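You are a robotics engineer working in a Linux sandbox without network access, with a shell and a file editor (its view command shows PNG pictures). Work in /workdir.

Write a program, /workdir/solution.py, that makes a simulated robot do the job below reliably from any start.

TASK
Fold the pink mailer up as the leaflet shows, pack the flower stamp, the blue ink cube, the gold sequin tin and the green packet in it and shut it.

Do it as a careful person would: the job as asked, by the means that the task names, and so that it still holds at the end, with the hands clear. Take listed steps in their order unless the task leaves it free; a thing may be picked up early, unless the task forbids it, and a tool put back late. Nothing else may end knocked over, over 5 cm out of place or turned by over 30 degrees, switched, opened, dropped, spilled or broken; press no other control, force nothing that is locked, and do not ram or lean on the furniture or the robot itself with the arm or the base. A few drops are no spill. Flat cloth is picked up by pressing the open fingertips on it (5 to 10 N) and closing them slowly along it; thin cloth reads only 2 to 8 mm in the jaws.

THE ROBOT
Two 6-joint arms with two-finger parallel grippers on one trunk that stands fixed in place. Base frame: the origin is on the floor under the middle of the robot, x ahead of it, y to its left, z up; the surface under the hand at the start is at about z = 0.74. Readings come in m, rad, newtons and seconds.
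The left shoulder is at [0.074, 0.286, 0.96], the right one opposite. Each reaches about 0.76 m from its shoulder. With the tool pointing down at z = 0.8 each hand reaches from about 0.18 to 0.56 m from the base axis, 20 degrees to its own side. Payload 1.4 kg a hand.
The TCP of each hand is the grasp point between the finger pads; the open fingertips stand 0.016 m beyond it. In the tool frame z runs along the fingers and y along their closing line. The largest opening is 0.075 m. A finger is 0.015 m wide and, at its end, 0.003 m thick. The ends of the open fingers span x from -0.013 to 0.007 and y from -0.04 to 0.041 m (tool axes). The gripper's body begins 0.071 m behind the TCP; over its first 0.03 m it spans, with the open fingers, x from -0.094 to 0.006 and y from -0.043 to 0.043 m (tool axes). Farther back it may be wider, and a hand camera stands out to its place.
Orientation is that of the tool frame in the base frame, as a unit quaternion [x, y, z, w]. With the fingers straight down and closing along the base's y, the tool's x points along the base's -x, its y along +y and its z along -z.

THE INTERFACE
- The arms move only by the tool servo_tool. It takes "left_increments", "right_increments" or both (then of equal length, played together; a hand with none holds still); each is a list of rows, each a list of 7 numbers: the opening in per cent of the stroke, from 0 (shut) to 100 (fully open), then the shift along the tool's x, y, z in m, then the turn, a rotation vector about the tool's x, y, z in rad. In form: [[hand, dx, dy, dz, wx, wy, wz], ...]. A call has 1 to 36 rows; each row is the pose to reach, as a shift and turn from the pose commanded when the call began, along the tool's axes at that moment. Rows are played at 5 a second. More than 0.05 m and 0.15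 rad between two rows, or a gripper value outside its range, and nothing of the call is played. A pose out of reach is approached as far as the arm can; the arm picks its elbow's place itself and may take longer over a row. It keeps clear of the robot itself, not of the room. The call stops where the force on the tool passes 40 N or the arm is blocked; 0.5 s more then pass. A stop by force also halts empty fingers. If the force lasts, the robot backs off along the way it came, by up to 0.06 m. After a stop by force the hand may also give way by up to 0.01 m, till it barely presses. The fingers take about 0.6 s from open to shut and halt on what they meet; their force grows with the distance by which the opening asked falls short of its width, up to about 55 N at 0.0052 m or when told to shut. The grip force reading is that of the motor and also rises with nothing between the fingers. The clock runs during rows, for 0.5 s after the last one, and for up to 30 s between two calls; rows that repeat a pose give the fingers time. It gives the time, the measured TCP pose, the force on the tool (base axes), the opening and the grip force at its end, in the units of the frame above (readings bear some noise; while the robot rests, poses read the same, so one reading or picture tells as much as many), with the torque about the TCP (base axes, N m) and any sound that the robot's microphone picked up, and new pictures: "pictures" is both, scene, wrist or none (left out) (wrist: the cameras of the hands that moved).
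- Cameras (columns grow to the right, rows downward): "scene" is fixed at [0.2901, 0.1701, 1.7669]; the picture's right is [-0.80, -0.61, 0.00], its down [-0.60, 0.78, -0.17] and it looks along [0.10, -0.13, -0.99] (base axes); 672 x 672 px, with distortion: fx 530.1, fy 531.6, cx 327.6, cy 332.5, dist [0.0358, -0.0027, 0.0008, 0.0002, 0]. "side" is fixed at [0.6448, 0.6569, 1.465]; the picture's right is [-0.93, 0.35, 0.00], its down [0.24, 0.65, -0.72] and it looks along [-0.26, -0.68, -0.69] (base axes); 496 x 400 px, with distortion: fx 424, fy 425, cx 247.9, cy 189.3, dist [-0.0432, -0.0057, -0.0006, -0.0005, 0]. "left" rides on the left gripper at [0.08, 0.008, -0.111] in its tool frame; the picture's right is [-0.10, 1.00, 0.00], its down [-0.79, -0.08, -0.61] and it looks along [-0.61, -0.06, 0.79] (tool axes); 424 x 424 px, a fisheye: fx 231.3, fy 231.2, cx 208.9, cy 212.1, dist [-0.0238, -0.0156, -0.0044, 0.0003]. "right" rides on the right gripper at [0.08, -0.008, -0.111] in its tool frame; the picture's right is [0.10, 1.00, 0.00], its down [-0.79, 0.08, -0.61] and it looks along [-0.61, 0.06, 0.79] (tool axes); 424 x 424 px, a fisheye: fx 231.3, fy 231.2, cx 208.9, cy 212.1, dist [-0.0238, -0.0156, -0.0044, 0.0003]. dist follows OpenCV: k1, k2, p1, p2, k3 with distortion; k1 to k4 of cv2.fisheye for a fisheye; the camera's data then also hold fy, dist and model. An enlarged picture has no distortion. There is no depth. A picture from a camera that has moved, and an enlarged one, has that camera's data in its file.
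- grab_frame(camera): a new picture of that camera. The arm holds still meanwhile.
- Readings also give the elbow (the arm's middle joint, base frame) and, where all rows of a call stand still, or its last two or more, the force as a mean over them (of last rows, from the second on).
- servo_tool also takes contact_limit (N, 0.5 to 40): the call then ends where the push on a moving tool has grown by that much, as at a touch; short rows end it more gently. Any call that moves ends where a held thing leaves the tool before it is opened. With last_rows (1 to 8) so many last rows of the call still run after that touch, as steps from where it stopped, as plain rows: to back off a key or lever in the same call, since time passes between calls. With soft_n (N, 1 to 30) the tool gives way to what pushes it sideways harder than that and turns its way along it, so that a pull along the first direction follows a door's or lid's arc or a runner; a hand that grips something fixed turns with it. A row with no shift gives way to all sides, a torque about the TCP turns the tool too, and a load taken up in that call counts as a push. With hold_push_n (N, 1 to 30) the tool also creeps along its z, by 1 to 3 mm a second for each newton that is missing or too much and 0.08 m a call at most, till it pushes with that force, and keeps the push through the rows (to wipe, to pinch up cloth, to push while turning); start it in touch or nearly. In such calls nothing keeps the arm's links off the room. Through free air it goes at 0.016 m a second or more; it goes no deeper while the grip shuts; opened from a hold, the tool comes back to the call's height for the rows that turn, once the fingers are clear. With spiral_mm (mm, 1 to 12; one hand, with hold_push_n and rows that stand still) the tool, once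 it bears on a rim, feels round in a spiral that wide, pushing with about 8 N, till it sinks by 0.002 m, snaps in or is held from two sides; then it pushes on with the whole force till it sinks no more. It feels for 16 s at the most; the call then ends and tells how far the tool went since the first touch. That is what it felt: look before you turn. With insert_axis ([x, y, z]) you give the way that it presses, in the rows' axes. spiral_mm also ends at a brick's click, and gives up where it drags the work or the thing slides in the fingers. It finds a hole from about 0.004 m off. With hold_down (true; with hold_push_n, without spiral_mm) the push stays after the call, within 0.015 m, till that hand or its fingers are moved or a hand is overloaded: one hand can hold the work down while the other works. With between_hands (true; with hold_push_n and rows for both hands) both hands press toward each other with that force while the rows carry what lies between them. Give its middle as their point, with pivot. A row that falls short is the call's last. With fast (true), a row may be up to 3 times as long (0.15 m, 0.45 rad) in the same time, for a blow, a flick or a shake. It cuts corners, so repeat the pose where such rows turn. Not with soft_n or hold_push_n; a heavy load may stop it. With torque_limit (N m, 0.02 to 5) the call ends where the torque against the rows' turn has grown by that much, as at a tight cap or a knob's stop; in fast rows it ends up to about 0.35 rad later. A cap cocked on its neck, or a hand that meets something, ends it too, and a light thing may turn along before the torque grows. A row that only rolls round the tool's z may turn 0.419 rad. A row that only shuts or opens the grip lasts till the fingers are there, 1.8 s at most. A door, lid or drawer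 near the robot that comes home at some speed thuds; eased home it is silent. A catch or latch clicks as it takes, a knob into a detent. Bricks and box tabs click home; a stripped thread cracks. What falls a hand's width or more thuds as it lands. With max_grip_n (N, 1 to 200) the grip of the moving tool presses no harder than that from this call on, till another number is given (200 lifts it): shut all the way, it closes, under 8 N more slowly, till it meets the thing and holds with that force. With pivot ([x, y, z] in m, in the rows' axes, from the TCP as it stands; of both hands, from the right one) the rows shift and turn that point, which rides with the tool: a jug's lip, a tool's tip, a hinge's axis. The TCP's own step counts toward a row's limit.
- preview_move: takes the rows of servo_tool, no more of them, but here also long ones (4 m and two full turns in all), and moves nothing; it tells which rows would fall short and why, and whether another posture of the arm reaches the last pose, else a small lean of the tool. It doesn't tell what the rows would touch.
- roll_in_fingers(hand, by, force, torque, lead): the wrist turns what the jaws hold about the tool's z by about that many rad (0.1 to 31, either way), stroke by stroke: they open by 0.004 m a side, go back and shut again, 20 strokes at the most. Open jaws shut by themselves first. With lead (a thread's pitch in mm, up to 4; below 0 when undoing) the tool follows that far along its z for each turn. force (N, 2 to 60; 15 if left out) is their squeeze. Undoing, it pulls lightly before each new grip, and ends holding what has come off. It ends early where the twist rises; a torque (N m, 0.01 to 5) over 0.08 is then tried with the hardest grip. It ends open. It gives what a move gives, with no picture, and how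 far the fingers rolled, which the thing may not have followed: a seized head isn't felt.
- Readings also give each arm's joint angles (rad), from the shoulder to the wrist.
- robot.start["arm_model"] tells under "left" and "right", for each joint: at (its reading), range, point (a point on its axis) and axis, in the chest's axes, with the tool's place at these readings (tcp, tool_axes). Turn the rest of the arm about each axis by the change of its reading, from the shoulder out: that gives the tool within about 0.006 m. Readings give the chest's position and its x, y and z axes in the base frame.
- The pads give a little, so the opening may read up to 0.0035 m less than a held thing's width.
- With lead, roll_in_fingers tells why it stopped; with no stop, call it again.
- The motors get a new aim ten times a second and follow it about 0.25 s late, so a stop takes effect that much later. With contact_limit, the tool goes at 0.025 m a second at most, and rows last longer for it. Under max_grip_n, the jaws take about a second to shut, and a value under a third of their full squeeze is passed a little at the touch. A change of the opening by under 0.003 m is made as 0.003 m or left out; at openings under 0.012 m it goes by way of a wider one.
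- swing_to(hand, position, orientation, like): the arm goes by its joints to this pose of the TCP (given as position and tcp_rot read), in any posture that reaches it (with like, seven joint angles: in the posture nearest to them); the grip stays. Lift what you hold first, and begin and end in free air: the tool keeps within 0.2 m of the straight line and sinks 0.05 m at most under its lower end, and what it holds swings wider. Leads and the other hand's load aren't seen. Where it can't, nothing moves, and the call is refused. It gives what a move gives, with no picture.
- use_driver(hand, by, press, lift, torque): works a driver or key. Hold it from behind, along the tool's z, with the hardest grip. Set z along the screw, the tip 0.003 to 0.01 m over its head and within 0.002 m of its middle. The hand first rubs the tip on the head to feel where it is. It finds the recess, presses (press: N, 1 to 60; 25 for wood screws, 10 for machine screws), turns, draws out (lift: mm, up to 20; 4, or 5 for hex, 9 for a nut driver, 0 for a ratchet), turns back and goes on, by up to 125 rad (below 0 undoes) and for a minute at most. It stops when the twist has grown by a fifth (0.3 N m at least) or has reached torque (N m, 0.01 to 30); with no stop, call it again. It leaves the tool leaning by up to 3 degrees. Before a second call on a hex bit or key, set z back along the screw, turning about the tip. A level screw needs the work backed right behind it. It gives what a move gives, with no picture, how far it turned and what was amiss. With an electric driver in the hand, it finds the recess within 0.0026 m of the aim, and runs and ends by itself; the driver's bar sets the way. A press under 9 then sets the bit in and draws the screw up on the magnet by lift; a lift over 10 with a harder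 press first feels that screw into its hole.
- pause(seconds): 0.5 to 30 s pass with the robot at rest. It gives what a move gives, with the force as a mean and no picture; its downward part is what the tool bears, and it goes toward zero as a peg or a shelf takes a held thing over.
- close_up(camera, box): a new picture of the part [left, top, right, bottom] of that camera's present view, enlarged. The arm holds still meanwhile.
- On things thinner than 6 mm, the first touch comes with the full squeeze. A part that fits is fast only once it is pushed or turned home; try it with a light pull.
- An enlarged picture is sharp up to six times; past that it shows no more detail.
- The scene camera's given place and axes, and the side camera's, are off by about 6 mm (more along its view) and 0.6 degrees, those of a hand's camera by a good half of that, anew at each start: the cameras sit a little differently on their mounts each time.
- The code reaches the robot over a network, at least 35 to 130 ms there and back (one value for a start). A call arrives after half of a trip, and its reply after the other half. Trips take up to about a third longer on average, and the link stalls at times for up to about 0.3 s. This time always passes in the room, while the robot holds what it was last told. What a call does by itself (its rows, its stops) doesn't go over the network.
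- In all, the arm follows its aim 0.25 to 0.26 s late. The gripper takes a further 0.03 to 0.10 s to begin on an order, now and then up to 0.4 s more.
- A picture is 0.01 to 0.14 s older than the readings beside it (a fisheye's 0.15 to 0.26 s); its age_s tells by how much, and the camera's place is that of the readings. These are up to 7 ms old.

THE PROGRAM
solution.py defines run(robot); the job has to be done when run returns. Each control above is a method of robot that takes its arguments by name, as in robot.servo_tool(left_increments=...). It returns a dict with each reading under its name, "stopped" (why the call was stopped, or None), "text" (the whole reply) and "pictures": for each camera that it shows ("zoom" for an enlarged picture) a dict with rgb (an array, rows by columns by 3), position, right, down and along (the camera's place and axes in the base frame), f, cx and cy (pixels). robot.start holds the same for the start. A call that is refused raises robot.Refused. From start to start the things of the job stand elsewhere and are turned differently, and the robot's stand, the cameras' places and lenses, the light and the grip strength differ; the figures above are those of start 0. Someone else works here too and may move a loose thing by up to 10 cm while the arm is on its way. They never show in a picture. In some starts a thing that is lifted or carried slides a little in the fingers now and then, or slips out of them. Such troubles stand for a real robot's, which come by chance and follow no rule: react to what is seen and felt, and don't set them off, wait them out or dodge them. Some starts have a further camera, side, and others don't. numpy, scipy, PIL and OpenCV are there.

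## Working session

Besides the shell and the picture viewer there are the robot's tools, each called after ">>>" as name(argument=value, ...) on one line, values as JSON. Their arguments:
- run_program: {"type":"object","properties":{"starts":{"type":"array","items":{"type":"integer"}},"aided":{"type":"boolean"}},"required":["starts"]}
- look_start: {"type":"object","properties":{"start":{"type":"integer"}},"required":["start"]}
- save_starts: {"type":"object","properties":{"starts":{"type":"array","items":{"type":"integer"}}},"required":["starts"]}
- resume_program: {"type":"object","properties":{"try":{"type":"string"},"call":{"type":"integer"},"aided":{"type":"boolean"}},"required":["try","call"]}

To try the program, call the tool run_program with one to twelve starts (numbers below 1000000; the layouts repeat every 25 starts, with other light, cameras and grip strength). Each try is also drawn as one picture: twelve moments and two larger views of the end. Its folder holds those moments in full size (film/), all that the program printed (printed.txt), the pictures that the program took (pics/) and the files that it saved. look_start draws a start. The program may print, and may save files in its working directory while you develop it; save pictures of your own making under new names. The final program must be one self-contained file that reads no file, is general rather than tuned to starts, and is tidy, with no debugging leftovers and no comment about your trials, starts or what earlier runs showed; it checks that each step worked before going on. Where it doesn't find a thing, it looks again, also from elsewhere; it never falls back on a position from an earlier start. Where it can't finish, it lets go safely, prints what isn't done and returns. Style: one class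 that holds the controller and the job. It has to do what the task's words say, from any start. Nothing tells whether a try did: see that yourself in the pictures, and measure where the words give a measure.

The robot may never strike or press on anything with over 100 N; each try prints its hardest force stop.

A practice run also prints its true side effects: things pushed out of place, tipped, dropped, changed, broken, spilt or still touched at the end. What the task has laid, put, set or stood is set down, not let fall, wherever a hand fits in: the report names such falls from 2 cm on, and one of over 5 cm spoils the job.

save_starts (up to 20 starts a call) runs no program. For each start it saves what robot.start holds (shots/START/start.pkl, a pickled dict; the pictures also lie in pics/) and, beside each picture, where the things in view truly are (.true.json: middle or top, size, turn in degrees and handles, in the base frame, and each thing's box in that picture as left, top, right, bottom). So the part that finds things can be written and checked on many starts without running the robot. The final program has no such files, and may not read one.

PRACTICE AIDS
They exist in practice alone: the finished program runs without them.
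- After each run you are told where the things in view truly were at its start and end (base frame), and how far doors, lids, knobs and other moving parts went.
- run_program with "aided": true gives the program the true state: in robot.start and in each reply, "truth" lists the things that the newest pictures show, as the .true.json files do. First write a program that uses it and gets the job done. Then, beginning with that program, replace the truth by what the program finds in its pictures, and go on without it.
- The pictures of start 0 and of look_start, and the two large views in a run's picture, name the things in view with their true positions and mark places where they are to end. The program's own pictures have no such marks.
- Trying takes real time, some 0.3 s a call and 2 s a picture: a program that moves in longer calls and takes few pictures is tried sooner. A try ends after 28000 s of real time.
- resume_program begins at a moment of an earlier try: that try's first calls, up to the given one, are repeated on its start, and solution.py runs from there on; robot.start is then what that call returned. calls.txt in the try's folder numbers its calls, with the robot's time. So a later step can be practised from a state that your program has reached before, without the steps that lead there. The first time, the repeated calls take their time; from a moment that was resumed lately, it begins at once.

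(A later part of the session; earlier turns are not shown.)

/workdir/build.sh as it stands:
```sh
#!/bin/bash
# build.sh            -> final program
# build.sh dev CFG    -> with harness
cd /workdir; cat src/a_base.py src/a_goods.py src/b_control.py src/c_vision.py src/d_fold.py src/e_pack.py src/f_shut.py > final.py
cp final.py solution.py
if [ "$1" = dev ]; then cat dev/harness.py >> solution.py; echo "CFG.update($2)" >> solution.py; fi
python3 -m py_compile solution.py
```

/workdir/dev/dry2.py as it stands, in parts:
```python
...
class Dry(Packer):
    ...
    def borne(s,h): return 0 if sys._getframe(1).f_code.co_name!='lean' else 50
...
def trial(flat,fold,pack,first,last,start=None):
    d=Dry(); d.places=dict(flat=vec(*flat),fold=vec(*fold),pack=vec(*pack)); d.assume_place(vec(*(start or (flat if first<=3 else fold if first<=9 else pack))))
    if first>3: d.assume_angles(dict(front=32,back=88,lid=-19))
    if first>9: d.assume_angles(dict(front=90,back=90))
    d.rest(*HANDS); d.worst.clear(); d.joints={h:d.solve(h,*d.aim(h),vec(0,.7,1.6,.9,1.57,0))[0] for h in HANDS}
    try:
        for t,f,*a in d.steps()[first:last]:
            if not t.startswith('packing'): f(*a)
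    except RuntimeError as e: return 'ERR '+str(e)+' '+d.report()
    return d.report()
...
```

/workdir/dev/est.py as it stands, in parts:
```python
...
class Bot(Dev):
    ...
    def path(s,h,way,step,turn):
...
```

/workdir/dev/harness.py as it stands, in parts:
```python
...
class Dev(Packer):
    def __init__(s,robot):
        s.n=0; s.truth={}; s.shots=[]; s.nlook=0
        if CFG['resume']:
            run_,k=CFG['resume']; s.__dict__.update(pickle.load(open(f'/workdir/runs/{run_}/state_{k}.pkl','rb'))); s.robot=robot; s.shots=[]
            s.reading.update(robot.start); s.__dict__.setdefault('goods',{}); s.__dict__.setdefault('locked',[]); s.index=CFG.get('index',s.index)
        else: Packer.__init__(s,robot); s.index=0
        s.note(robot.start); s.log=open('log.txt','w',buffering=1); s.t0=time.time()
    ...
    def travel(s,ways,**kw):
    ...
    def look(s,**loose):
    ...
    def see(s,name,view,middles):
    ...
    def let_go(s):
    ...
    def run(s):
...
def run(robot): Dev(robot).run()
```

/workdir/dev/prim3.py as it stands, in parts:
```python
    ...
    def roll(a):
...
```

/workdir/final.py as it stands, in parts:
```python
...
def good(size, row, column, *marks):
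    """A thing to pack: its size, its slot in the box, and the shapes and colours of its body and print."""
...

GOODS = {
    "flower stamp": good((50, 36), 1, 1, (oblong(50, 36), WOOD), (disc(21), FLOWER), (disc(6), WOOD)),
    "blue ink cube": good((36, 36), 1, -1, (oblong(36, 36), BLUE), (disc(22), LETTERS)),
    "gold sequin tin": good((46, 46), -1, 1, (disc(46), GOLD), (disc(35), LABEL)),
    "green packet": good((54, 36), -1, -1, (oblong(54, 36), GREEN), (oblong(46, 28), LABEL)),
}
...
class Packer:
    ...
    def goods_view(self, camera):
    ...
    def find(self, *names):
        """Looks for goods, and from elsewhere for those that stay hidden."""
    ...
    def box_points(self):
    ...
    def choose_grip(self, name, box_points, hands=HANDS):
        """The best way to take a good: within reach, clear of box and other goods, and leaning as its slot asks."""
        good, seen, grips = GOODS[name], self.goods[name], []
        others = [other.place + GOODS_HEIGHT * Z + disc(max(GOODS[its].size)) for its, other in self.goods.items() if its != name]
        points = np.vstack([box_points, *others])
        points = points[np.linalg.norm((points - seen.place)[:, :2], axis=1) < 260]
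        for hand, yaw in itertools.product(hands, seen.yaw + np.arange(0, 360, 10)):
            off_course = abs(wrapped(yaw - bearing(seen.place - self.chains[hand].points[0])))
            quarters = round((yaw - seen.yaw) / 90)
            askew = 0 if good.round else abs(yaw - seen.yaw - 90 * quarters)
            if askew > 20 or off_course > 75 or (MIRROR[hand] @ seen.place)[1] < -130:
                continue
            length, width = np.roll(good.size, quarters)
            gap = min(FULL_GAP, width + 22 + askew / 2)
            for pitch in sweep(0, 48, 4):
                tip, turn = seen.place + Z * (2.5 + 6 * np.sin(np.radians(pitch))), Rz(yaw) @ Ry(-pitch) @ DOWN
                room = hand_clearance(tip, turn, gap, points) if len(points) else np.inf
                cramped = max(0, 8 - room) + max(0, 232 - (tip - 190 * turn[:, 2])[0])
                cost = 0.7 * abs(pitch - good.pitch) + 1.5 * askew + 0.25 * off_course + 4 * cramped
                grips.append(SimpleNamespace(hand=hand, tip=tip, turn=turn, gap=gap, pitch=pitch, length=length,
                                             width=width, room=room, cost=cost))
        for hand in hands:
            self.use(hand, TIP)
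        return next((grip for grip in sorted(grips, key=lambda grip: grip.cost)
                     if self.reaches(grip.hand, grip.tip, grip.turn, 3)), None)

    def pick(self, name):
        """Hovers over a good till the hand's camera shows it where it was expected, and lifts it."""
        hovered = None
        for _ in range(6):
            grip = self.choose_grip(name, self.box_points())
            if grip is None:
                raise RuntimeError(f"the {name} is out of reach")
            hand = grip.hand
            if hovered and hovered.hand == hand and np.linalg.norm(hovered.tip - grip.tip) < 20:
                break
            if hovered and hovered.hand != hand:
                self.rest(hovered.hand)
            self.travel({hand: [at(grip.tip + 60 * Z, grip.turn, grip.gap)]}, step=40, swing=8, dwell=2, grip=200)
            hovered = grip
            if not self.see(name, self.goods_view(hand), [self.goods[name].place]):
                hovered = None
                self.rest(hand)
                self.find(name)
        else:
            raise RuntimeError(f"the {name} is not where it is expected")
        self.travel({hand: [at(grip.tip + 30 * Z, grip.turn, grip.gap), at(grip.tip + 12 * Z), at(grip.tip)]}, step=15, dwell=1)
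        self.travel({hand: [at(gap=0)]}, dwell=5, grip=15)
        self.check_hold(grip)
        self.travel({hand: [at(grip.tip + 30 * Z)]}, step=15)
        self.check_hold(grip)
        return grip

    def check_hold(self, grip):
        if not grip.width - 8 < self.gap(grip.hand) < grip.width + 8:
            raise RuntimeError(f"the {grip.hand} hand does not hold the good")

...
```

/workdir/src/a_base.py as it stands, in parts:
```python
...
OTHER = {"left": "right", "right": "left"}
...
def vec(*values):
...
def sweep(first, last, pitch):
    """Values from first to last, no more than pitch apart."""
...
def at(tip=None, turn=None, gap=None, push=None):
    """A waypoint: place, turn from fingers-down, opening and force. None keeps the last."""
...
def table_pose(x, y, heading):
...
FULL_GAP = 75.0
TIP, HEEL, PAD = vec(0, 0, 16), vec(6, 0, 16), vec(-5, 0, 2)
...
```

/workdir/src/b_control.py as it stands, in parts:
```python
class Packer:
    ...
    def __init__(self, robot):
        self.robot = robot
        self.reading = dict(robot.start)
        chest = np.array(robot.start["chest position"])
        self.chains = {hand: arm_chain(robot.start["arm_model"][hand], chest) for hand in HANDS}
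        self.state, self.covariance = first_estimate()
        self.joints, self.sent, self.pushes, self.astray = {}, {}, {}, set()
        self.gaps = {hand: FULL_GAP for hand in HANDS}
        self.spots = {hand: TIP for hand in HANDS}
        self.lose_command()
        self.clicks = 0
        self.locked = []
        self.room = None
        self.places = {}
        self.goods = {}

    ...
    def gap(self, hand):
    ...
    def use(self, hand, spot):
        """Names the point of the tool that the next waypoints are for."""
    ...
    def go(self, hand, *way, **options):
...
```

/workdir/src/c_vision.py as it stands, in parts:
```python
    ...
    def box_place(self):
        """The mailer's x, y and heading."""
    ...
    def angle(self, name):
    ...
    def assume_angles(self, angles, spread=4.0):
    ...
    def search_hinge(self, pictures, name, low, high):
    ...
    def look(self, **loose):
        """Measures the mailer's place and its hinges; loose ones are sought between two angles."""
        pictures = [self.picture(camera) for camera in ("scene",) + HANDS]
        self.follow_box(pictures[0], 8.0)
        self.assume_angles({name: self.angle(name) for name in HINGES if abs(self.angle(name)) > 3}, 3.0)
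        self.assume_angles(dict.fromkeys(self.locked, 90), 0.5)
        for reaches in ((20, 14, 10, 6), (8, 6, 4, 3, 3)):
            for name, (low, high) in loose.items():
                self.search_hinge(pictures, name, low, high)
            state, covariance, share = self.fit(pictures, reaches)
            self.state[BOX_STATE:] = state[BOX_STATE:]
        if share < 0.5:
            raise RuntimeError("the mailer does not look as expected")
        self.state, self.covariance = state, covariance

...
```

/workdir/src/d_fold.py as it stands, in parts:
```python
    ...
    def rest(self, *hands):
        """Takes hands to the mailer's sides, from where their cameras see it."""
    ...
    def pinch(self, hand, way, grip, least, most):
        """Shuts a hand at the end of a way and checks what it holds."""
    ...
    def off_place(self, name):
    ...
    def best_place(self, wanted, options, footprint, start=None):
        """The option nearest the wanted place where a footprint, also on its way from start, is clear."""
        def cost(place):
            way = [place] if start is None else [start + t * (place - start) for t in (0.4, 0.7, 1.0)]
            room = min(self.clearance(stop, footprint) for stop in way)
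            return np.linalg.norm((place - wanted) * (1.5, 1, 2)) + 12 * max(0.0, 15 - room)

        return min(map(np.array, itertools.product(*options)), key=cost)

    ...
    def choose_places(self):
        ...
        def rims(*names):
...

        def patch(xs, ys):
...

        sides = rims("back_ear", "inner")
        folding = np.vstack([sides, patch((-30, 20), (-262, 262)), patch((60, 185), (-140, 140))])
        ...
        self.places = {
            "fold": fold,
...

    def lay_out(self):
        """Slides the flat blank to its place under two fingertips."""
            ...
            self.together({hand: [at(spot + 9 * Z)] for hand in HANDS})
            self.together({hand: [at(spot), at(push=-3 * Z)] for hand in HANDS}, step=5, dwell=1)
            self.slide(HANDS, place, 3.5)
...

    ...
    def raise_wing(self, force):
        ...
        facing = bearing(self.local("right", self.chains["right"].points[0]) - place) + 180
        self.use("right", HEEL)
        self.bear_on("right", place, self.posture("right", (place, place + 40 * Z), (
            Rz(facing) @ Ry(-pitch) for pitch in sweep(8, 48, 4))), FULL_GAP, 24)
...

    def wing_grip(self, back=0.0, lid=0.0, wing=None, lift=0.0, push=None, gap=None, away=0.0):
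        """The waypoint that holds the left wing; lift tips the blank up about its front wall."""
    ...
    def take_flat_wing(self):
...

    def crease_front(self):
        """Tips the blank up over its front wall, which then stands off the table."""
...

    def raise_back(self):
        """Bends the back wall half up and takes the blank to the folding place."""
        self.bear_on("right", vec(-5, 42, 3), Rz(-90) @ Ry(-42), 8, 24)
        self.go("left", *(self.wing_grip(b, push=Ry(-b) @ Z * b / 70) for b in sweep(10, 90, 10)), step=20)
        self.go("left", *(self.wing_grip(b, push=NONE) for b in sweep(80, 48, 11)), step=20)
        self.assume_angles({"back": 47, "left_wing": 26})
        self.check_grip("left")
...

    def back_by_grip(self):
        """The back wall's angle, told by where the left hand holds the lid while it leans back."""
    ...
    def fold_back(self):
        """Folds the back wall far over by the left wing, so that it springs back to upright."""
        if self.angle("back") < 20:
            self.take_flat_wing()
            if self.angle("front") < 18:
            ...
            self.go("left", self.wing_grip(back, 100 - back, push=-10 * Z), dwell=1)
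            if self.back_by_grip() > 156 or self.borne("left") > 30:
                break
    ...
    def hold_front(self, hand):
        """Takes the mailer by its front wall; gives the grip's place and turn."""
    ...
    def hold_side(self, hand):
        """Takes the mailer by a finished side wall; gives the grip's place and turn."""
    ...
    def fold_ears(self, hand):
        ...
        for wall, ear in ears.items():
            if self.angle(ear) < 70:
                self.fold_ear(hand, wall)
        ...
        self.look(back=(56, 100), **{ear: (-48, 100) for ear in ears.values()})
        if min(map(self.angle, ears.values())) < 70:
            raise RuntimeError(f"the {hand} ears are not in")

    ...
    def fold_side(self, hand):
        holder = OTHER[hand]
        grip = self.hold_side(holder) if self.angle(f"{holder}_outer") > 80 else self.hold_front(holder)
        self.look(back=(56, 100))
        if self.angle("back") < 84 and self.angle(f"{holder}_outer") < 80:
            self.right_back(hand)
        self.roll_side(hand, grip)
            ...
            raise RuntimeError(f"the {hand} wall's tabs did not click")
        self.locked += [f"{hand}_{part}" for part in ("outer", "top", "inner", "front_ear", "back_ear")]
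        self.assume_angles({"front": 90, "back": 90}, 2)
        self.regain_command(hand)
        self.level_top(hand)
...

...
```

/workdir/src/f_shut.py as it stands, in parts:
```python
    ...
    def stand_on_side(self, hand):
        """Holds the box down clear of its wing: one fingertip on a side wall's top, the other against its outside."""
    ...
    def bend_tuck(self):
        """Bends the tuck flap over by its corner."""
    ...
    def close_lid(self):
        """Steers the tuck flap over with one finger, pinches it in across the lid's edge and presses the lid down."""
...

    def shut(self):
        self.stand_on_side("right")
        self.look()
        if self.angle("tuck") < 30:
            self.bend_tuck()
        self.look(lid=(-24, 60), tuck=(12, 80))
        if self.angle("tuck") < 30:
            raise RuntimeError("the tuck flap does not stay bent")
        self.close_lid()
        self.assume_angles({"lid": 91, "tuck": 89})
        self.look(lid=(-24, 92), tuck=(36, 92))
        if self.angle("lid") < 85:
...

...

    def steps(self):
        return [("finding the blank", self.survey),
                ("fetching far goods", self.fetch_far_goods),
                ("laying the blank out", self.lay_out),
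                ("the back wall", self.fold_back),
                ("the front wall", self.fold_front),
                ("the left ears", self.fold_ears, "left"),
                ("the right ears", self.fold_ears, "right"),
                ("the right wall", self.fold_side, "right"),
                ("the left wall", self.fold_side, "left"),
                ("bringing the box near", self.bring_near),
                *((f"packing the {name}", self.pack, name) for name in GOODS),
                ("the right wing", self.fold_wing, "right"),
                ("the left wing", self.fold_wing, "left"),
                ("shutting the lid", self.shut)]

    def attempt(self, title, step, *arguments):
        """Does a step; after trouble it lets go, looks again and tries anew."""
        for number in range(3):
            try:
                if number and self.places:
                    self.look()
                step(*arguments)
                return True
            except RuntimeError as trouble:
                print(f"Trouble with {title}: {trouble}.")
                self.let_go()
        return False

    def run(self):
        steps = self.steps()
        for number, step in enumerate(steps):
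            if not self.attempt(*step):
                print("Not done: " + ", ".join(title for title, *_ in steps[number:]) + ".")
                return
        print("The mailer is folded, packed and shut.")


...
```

View /workdir/v/a.png

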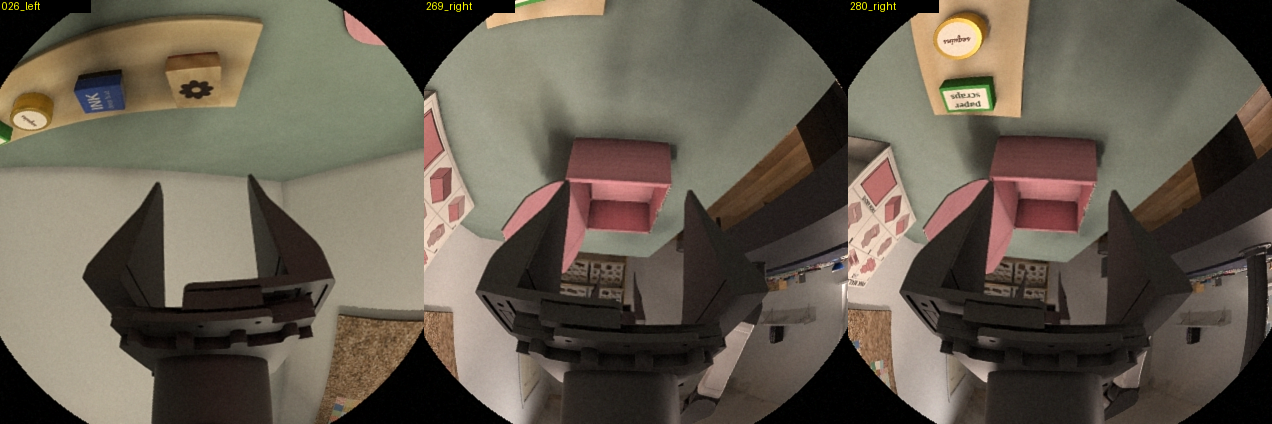

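```bash
cd /workdir && cat > dev/ed.py <<'EOF'
import glob
def rep(old,new):
    hits=[p for p in glob.glob('/workdir/src/*.py') if old in open(p).read()]
    assert len(hits)==1,(old,hits); s=open(hits[0]).read(); assert s.count(old)==1,(old,s.count(old)); open(hits[0],'w').write(s.replace(old,new))
def between(a,b,new):
    hits=[p for p in glob.glob('/workdir/src/*.py') if a in open(p).read()]
    assert len(hits)==1,(a,hits); s=open(hits[0]).read(); i=s.index(a); j=s.index(b,i) if b else len(s); open(hits[0],'w').write(s[:i]+new+s[j:])
EOF
python3 - <<'EOF'
import sys; sys.path.insert(0,'dev')
from ed import *
# locked walls
rep('''        self.locked += [f"{hand}_{part}" for part in ("outer", "top", "inner", "front_ear", "back_ear")]
        self.assume_angles({"front": 90, "back": 90}, 2)
''','''        self.locked |= {"front", "back", *(f"{hand}_{part}" for part in ("outer", "top", "inner", "front_ear", "back_ear"))}
''')
rep("self.locked = []","self.locked = set()")
rep('''        grip = self.hold_side(holder) if self.angle(f"{holder}_outer") > 80 else self.hold_front(holder)
        self.look(back=(56, 100))
        if self.angle("back") < 84 and self.angle(f"{holder}_outer") < 80:
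''','''        grip = self.hold_side(holder) if self.locked else self.hold_front(holder)
        self.look(back=(56, 100))
        if self.angle("back") < 84:
''')
rep('''            for name, (low, high) in loose.items():
                self.search_hinge(pictures, name, low, high)
''','''            for name, (low, high) in loose.items():
                if name not in self.locked:
                    self.search_hinge(pictures, name, low, high)
''')
# back wall
rep('if self.back_by_grip() > 156 or self.borne("left") > 30:','if self.back_by_grip() > 154.5 or self.borne("left") > 27:')
between('''        if self.angle("back") < 20:
''','''        self.use("right", HEEL)
        self.go("right", at((0, 205, 70)''','''        if self.angle("back") < 14:
            self.take_flat_wing()
        else:
            self.take_raised_wing()
        if self.angle("front") < 18:
            self.crease_front()
        if self.angle("back") < 40 or self.off_place("fold") > 40:
            self.raise_back()
''')
rep('''    def crease_front(self):''','''    def take_raised_wing(self):
        angles = [self.angle(name) for name in ("back", "lid", "left_wing")]
        self.use("left", PAD)
        self.go("left", self.wing_grip(*angles, gap=50, away=75), self.wing_grip(*angles))
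        self.pinch("left", [], 14, 0.8, 6)

    def crease_front(self):''')
rep('''for b in sweep(10, 90, 10)), step=20)''','''for b in sweep(self.angle("back") + 10, 90, 10)), step=20)''')
rep('''self.assume_angles({"back": 47, "left_wing": 26})''','''self.assume_angles({"back": 47, "lid": 0, "left_wing": 26})''')
# ears
rep("if self.angle(ear) < 70:","if self.angle(ear) < 55:")
rep("if min(map(self.angle, ears.values())) < 70:","if min(map(self.angle, ears.values())) < 55:")
# laying out
rep("[at(spot), at(push=-3 * Z)]","[at(spot), at(push=-7 * Z)]")
rep("min(map(np.array, itertools.product(*options)), key=cost)","min(map(np.array, options), key=cost)")
between('''        sides = rims("back_ear", "inner")''','''    def lay_out(''','''        def in_reach(place):
            origin, axes = table_pose(*place)
            return np.linalg.norm((origin + axes @ vec(150, -50, 0) - self.chains["right"].points[0])[:2]) < 650

        sides, ys = rims("back_ear", "inner"), sweep(110, 190, 10)
        folding = np.vstack([sides, patch((-30, 20), (-262, 262)), patch((60, 185), (-140, 140))])
        fold = self.best_place(vec(410, 120, 7), itertools.product(sweep(400, 410, 5), ys, (7, 10)), folding)
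        flat = np.vstack([sides, rims("tuck", "wing"), patch((150, 260), (140, 200))])
        options = filter(in_reach, itertools.product(sweep(325, 375, 10), ys, sweep(4, 20, 4)))
        self.places = {
            "fold": fold,
            "flat": self.best_place(vec(365, fold[1], 8), options, flat, self.box_place()),
            "pack": self.best_place(vec(405, 60, 8), [(405, y, 8) for y in sweep(60, 90, 10)], patch((-65, 65), (-105, 105)))}

''')
# picking
rep("gap = min(FULL_GAP, width + 22 + askew / 2)","gap = min(FULL_GAP, max(good.size) + 20 + askew / 2)")
between('''    def pick(self, name):''','''    def check_hold(''','''    def approach(self, name):
        """Hovers over a good till it is seen where it was expected; gives the grip for it."""
        expected = None
        for _ in range(6):
            grip = self.choose_grip(name, self.box_points())
            if grip is None:
                raise RuntimeError(f"the {name} is out of reach")
            self.rest(OTHER[grip.hand])
            self.travel({grip.hand: [at(grip.tip + (60 + grip.pitch) * Z, grip.turn, grip.gap)]}, step=40, swing=8, dwell=2, grip=200)
            if expected is not None and np.linalg.norm(expected - self.goods[name].place) < 20:
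                return grip
            expected = self.goods[name].place
            if not self.see(name, self.goods_view(grip.hand), [expected]):
                self.rest(grip.hand)
                self.find(name)
        raise RuntimeError(f"the {name} is not where it is expected")

    def pick(self, name):
        grip = self.approach(name)
        hand = grip.hand
        self.travel({hand: [at(grip.tip + 30 * Z), at(grip.tip + 12 * Z), at(grip.tip)]}, step=15, dwell=1)
        self.travel({hand: [at(gap=0)]}, dwell=5, grip=15)
        grip.width, grip.length = sorted(GOODS[name].size, key=lambda side: abs(side - self.gap(hand)))
        self.check_hold(grip)
        self.travel({hand: [at(grip.tip + 30 * Z)]}, step=15)
        self.check_hold(grip)
        return grip

''')
rep('''            length, width = np.roll(good.size, quarters)
''','')
rep('''                grips.append(SimpleNamespace(hand=hand, tip=tip, turn=turn, gap=gap, pitch=pitch, length=length,
                                             width=width, room=room, cost=cost))''','''                grips.append(SimpleNamespace(hand=hand, tip=tip, turn=turn, gap=gap, pitch=pitch, room=room, cost=cost))''')
rep('''            quarters = round((yaw - seen.yaw) / 90)
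            askew = 0 if good.round else abs(yaw - seen.yaw - 90 * quarters)
''','''            askew = 0 if good.round else abs((yaw - seen.yaw + 45) % 90 - 45)
''')
# the job
between('''    def steps(self):''','''    def run(self):''','''    def steps(self):
        """Each step, and the hinges that trouble with it may leave anywhere between two angles."""
        def ears(hand):
            return {"back": (56, 100), f"{hand}_front_ear": (-48, 100), f"{hand}_back_ear": (-48, 100)}

        def wall(hand):
            return {f"{hand}_outer": (0, 92), f"{hand}_top": (0, 92), f"{hand}_inner": (0, 92)}

        def wing(hand):
            return {"lid": (-28, 20), f"{hand}_wing": (-24, 104)}

        return [("finding the blank", {}, self.survey),
                ("fetching far goods", {}, self.fetch_far_goods),
                ("laying the blank out", {}, self.lay_out),
                ("the back wall", {"back": (0, 100), "lid": (-28, 4), "front": (0, 48), "left_wing": (-8, 48)}, self.fold_back),
                ("the front wall", {"front": (0, 100)}, self.fold_front),
                *((f"the {hand} ears", ears(hand), self.fold_ears, hand) for hand in ("left", "right")),
                *((f"the {hand} wall", wall(hand), self.fold_side, hand) for hand in ("right", "left")),
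                ("bringing the box near", {}, self.bring_near),
                *((f"packing the {name}", {}, self.pack, name) for name in GOODS),
                *((f"the {hand} wing", wing(hand), self.fold_wing, hand) for hand in ("right", "left")),
                ("shutting the lid", {"lid": (-24, 92), "tuck": (0, 92)}, self.shut)]

    def attempt(self, title, loose, step, *arguments):
        """Does a step; after trouble it lets go, looks again and tries anew."""
        for number in range(4):
            try:
                if number and self.places:
                    self.look(**loose)
                step(*arguments)
                return True
            except RuntimeError as trouble:
                print(f"Trouble with {title}: {trouble}.")
                self.let_go()
        return False

''')
between('''    def shut(self):''','''        self.close_lid()''','''    def shut(self):
        if self.angle("lid") > 85:
            return
        self.stand_on_side("right")
        self.look(lid=(-24, 60))
        if self.angle("tuck") < 30:
            self.bend_tuck()
            self.look(lid=(-24, 20), tuck=(12, 60))
        if self.angle("tuck") < 30:
            raise RuntimeError("the tuck flap does not stay bent")
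''')
EOF
sed -i "s/s.__dict__.setdefault('locked',\[\]);/s.locked=set(s.__dict__.get('locked',[])); s.locked|={'front','back'} if s.locked else set();/" dev/harness.py
sed -i 's/for t,f,\*a in d.steps/for t,_,f,*a in d.steps/' dev/dry2.py; ./build.sh; python3 dev/dry2.py | head -1
```

```text
all fold_front:l=0/x205 bend_tuck:l=4
```

```bash
cd /workdir && ls && wc -l src/*.py && cat build.sh && cat dev/harness.py
```

```text
__pycache__
build.sh
dev
exp.sh
final.py
last.sh
mk.sh
mk4.sh
mk5.sh
mo.py
pics
runs
shots
solution.py
src
start0
v
  360 src/a_base.py
   92 src/a_goods.py
  203 src/b_control.py
  220 src/c_vision.py
  492 src/d_fold.py
  171 src/e_pack.py
  189 src/f_shut.py
 1727 total
#!/bin/bash
# build.sh            -> final program
# build.sh dev CFG    -> with harness
cd /workdir; cat src/a_base.py src/a_goods.py src/b_control.py src/c_vision.py src/d_fold.py src/e_pack.py src/f_shut.py > final.py
cp final.py solution.py
if [ "$1" = dev ]; then cat dev/harness.py >> solution.py; echo "CFG.update($2)" >> solution.py; fi
python3 -m py_compile solution.py

# ======================= dev harness
import pickle, os, time, traceback, sys
CFG=dict(resume=None,stop=None,cheat=False,retry=True,trace=False,dump=True)
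np.set_printoptions(precision=1, suppress=True, linewidth=170)
TRUE={'front':'front wall','back':'back wall','lid':'lid','tuck':'tuck flap'}
for _h in HANDS: TRUE.update({f'{_h}_front_ear':f'{_h} front ear',f'{_h}_back_ear':f'{_h} back ear',f'{_h}_outer':f'{_h} outer wall',f'{_h}_top':f'{_h} wall top',f'{_h}_inner':f'{_h} inner wall',f'{_h}_wing':f'{_h} lid wing'})
def short(n): return ''.join(w[0] for w in n.split('_')).upper() if '_' in n else n
class Done(BaseException): pass
class Dev(Packer):
    def __init__(s,robot):
        s.n=0; s.truth={}; s.shots=[]; s.nlook=0
        if CFG['resume']:
            run_,k=CFG['resume']; s.__dict__.update(pickle.load(open(f'/workdir/runs/{run_}/state_{k}.pkl','rb'))); s.robot=robot; s.shots=[]
            s.reading.update(robot.start); s.__dict__.setdefault('goods',{}); s.locked=set(s.__dict__.get('locked',[])); s.locked|={'front','back'} if s.locked else set(); s.index=CFG.get('index',s.index)
        else: Packer.__init__(s,robot); s.index=0
        s.note(robot.start); s.log=open('log.txt','w',buffering=1); s.t0=time.time()
    def say(s,*a,loud=False):
        print(*a,file=s.log)
        if loud: print(*a)
    def note(s,r):
        for t in r.get('truth') or []: s.truth[t['name']]=dict(t,n=s.n)
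    def call(s,name,**kw):
        if CFG['trace'] and name=='servo_tool' and s.index in CFG['trace']: kw['pictures']='both'
        try: r=Packer.call(s,name,**kw)
        finally: s.n+=1
        s.note(r)
        if r.get('stopped'): s.say('   STOP',s.n,r['stopped'][:120])
        if CFG.get('text') and name=='servo_tool': s.say('   TEXT',r['text'][:400].replace('\n',' | '))
        if r.get('heard'): s.say('   heard',s.n,r['heard'])
        return r
    def travel(s,ways,**kw):
        try: Packer.travel(s,ways,**kw)
        finally:
            f=sys._getframe(1)
            while f.f_code.co_name in('go','together'): f=f.f_back
            o,B=s.box_pose()
            for h in ways:
                p,R=s.spot(h); a,Ra=s.aim(h)
                s.say(f'#{s.n} t={s.reading["t"]} {f.f_code.co_name} {h[0]} tip={(p-o)@B} err={(p-a)@B} rot={np.degrees(np.linalg.norm(rotvec(R@Ra.T))):.1f} F={np.array(s.reading[h+"_contact_force"])@B} gap={s.gap(h):.1f} q={np.round(np.degrees(s.read_joints(h))).astype(int)}')
            if CFG['trace'] and s.index in CFG['trace']: s.say('      true',' '.join(f'{short(n)}={a:.0f}' for n,a in s.true_angles(1).items() if abs(a)>2),s.true_box())
    def true_angles(s,age=4):
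        return {n:s.truth['pink mailer '+k]['now'] for n,k in TRUE.items() if s.truth.get('pink mailer '+k,{'n':-99})['n']>s.n-age}
    def true_box(s):
        m=s.truth.get('pink mailer'); return None if not m else vec(1000*m['centre'][0],1000*m['centre'][1],wrapped(m['yaw']+90),m['tilt'])
    def picture(s,*a,**k):
        p=Packer.picture(s,*a,**k); s.shots=s.shots[-2:]+[p]; return p
    def fit(s,pictures,reaches):
        r=Packer.fit(s,pictures,reaches); s.share=r[2]; return r
    def look(s,**loose):
        before=s.state.copy(),s.covariance.copy(); t0=time.time(); s.share=-1
        try: Packer.look(s,**loose)
        finally:
            t=s.true_angles(); tb=s.true_box()
            s.say(f'  look{s.nlook} #{s.n} share={s.share:.2f} box={s.box_place()}',f'd={s.box_place()-tb[:3]} tilt={tb[3]}' if tb is not None else '',
                ' '.join(f'{short(n)}={s.angle(n):.0f}'+(f'/{t[n]:.0f}' if n in t else '') for n in HINGES if n in loose or abs(s.angle(n)-t.get(n,s.angle(n)))>5),loud=CFG.get('loud',True))
            s.say('     all',' '.join(f'{short(n)}={s.angle(n):.0f}'+(f'/{t[n]:.0f}' if n in t else '') for n in HINGES if abs(s.angle(n))>2 or abs(t.get(n,0))>2),f'{time.time()-t0:.1f}s')
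            if CFG['dump']:
                pickle.dump(dict(before=before,after=s.state.copy(),loose=loose,true=t,box=tb,chains=s.chains,step=s.index,pics=[{k:v for k,v in p.items() if k not in('colour','light','pink')} for p in s.shots]),open(f'look_{s.nlook:02d}.pkl','wb'))
            s.nlook+=1
            if CFG['cheat']: s.assume_angles(t,1)
    def see(s,name,view,middles):
        t0=time.time(); r=Packer.see(s,name,view,middles); t=s.truth.get(name)
        if r:
            g=s.goods[name]; d='' if not t else f"d={g.place[:2]-1000*np.array(t['centre'][:2])} dyaw={(g.yaw-t['yaw']+45)%90-45:.0f} foot={t['foot_top_z'][0]} tilt={t['tilt']} age={s.n-t['n']}"
            s.say(f'   see {name} #{s.n} {view["camera"]} {g.share:.2f} {g.place} {g.yaw}',d,f'{time.time()-t0:.1f}s')
        else: s.say(f'   see {name} #{s.n} {view["camera"]} none ({len(middles)})',t and (t['centre'],t['tilt'],s.n-t['n']))
        return r
    def let_go(s):
        s.say(traceback.format_exc()[-700:])
        if not CFG['retry']: raise Done
        Packer.let_go(s)
    def run(s):
        steps=s.steps()
        try:
            while s.index<len(steps):
                d={k:v for k,v in s.__dict__.items() if k not in('robot','log','shots')}; d['reading']={k:v for k,v in s.reading.items() if k not in('pictures','truth')}
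                pickle.dump(d,open(f'state_{s.index}.pkl','wb'))
                s.say(f'== {s.index} {steps[s.index][0]} @{s.n} t={s.reading["t"]} real={time.time()-s.t0:.0f}',loud=True)
                if s.index==CFG['stop']: break
                if not s.attempt(*steps[s.index]): print('GAVE UP'); break
                if s.index==0: s.say('  ',{k:v.tolist() for k,v in s.places.items()},s.box_place(),s.true_box(),loud=True)
                s.index+=1
        except Done: pass
def run(robot): Dev(robot).run()
```

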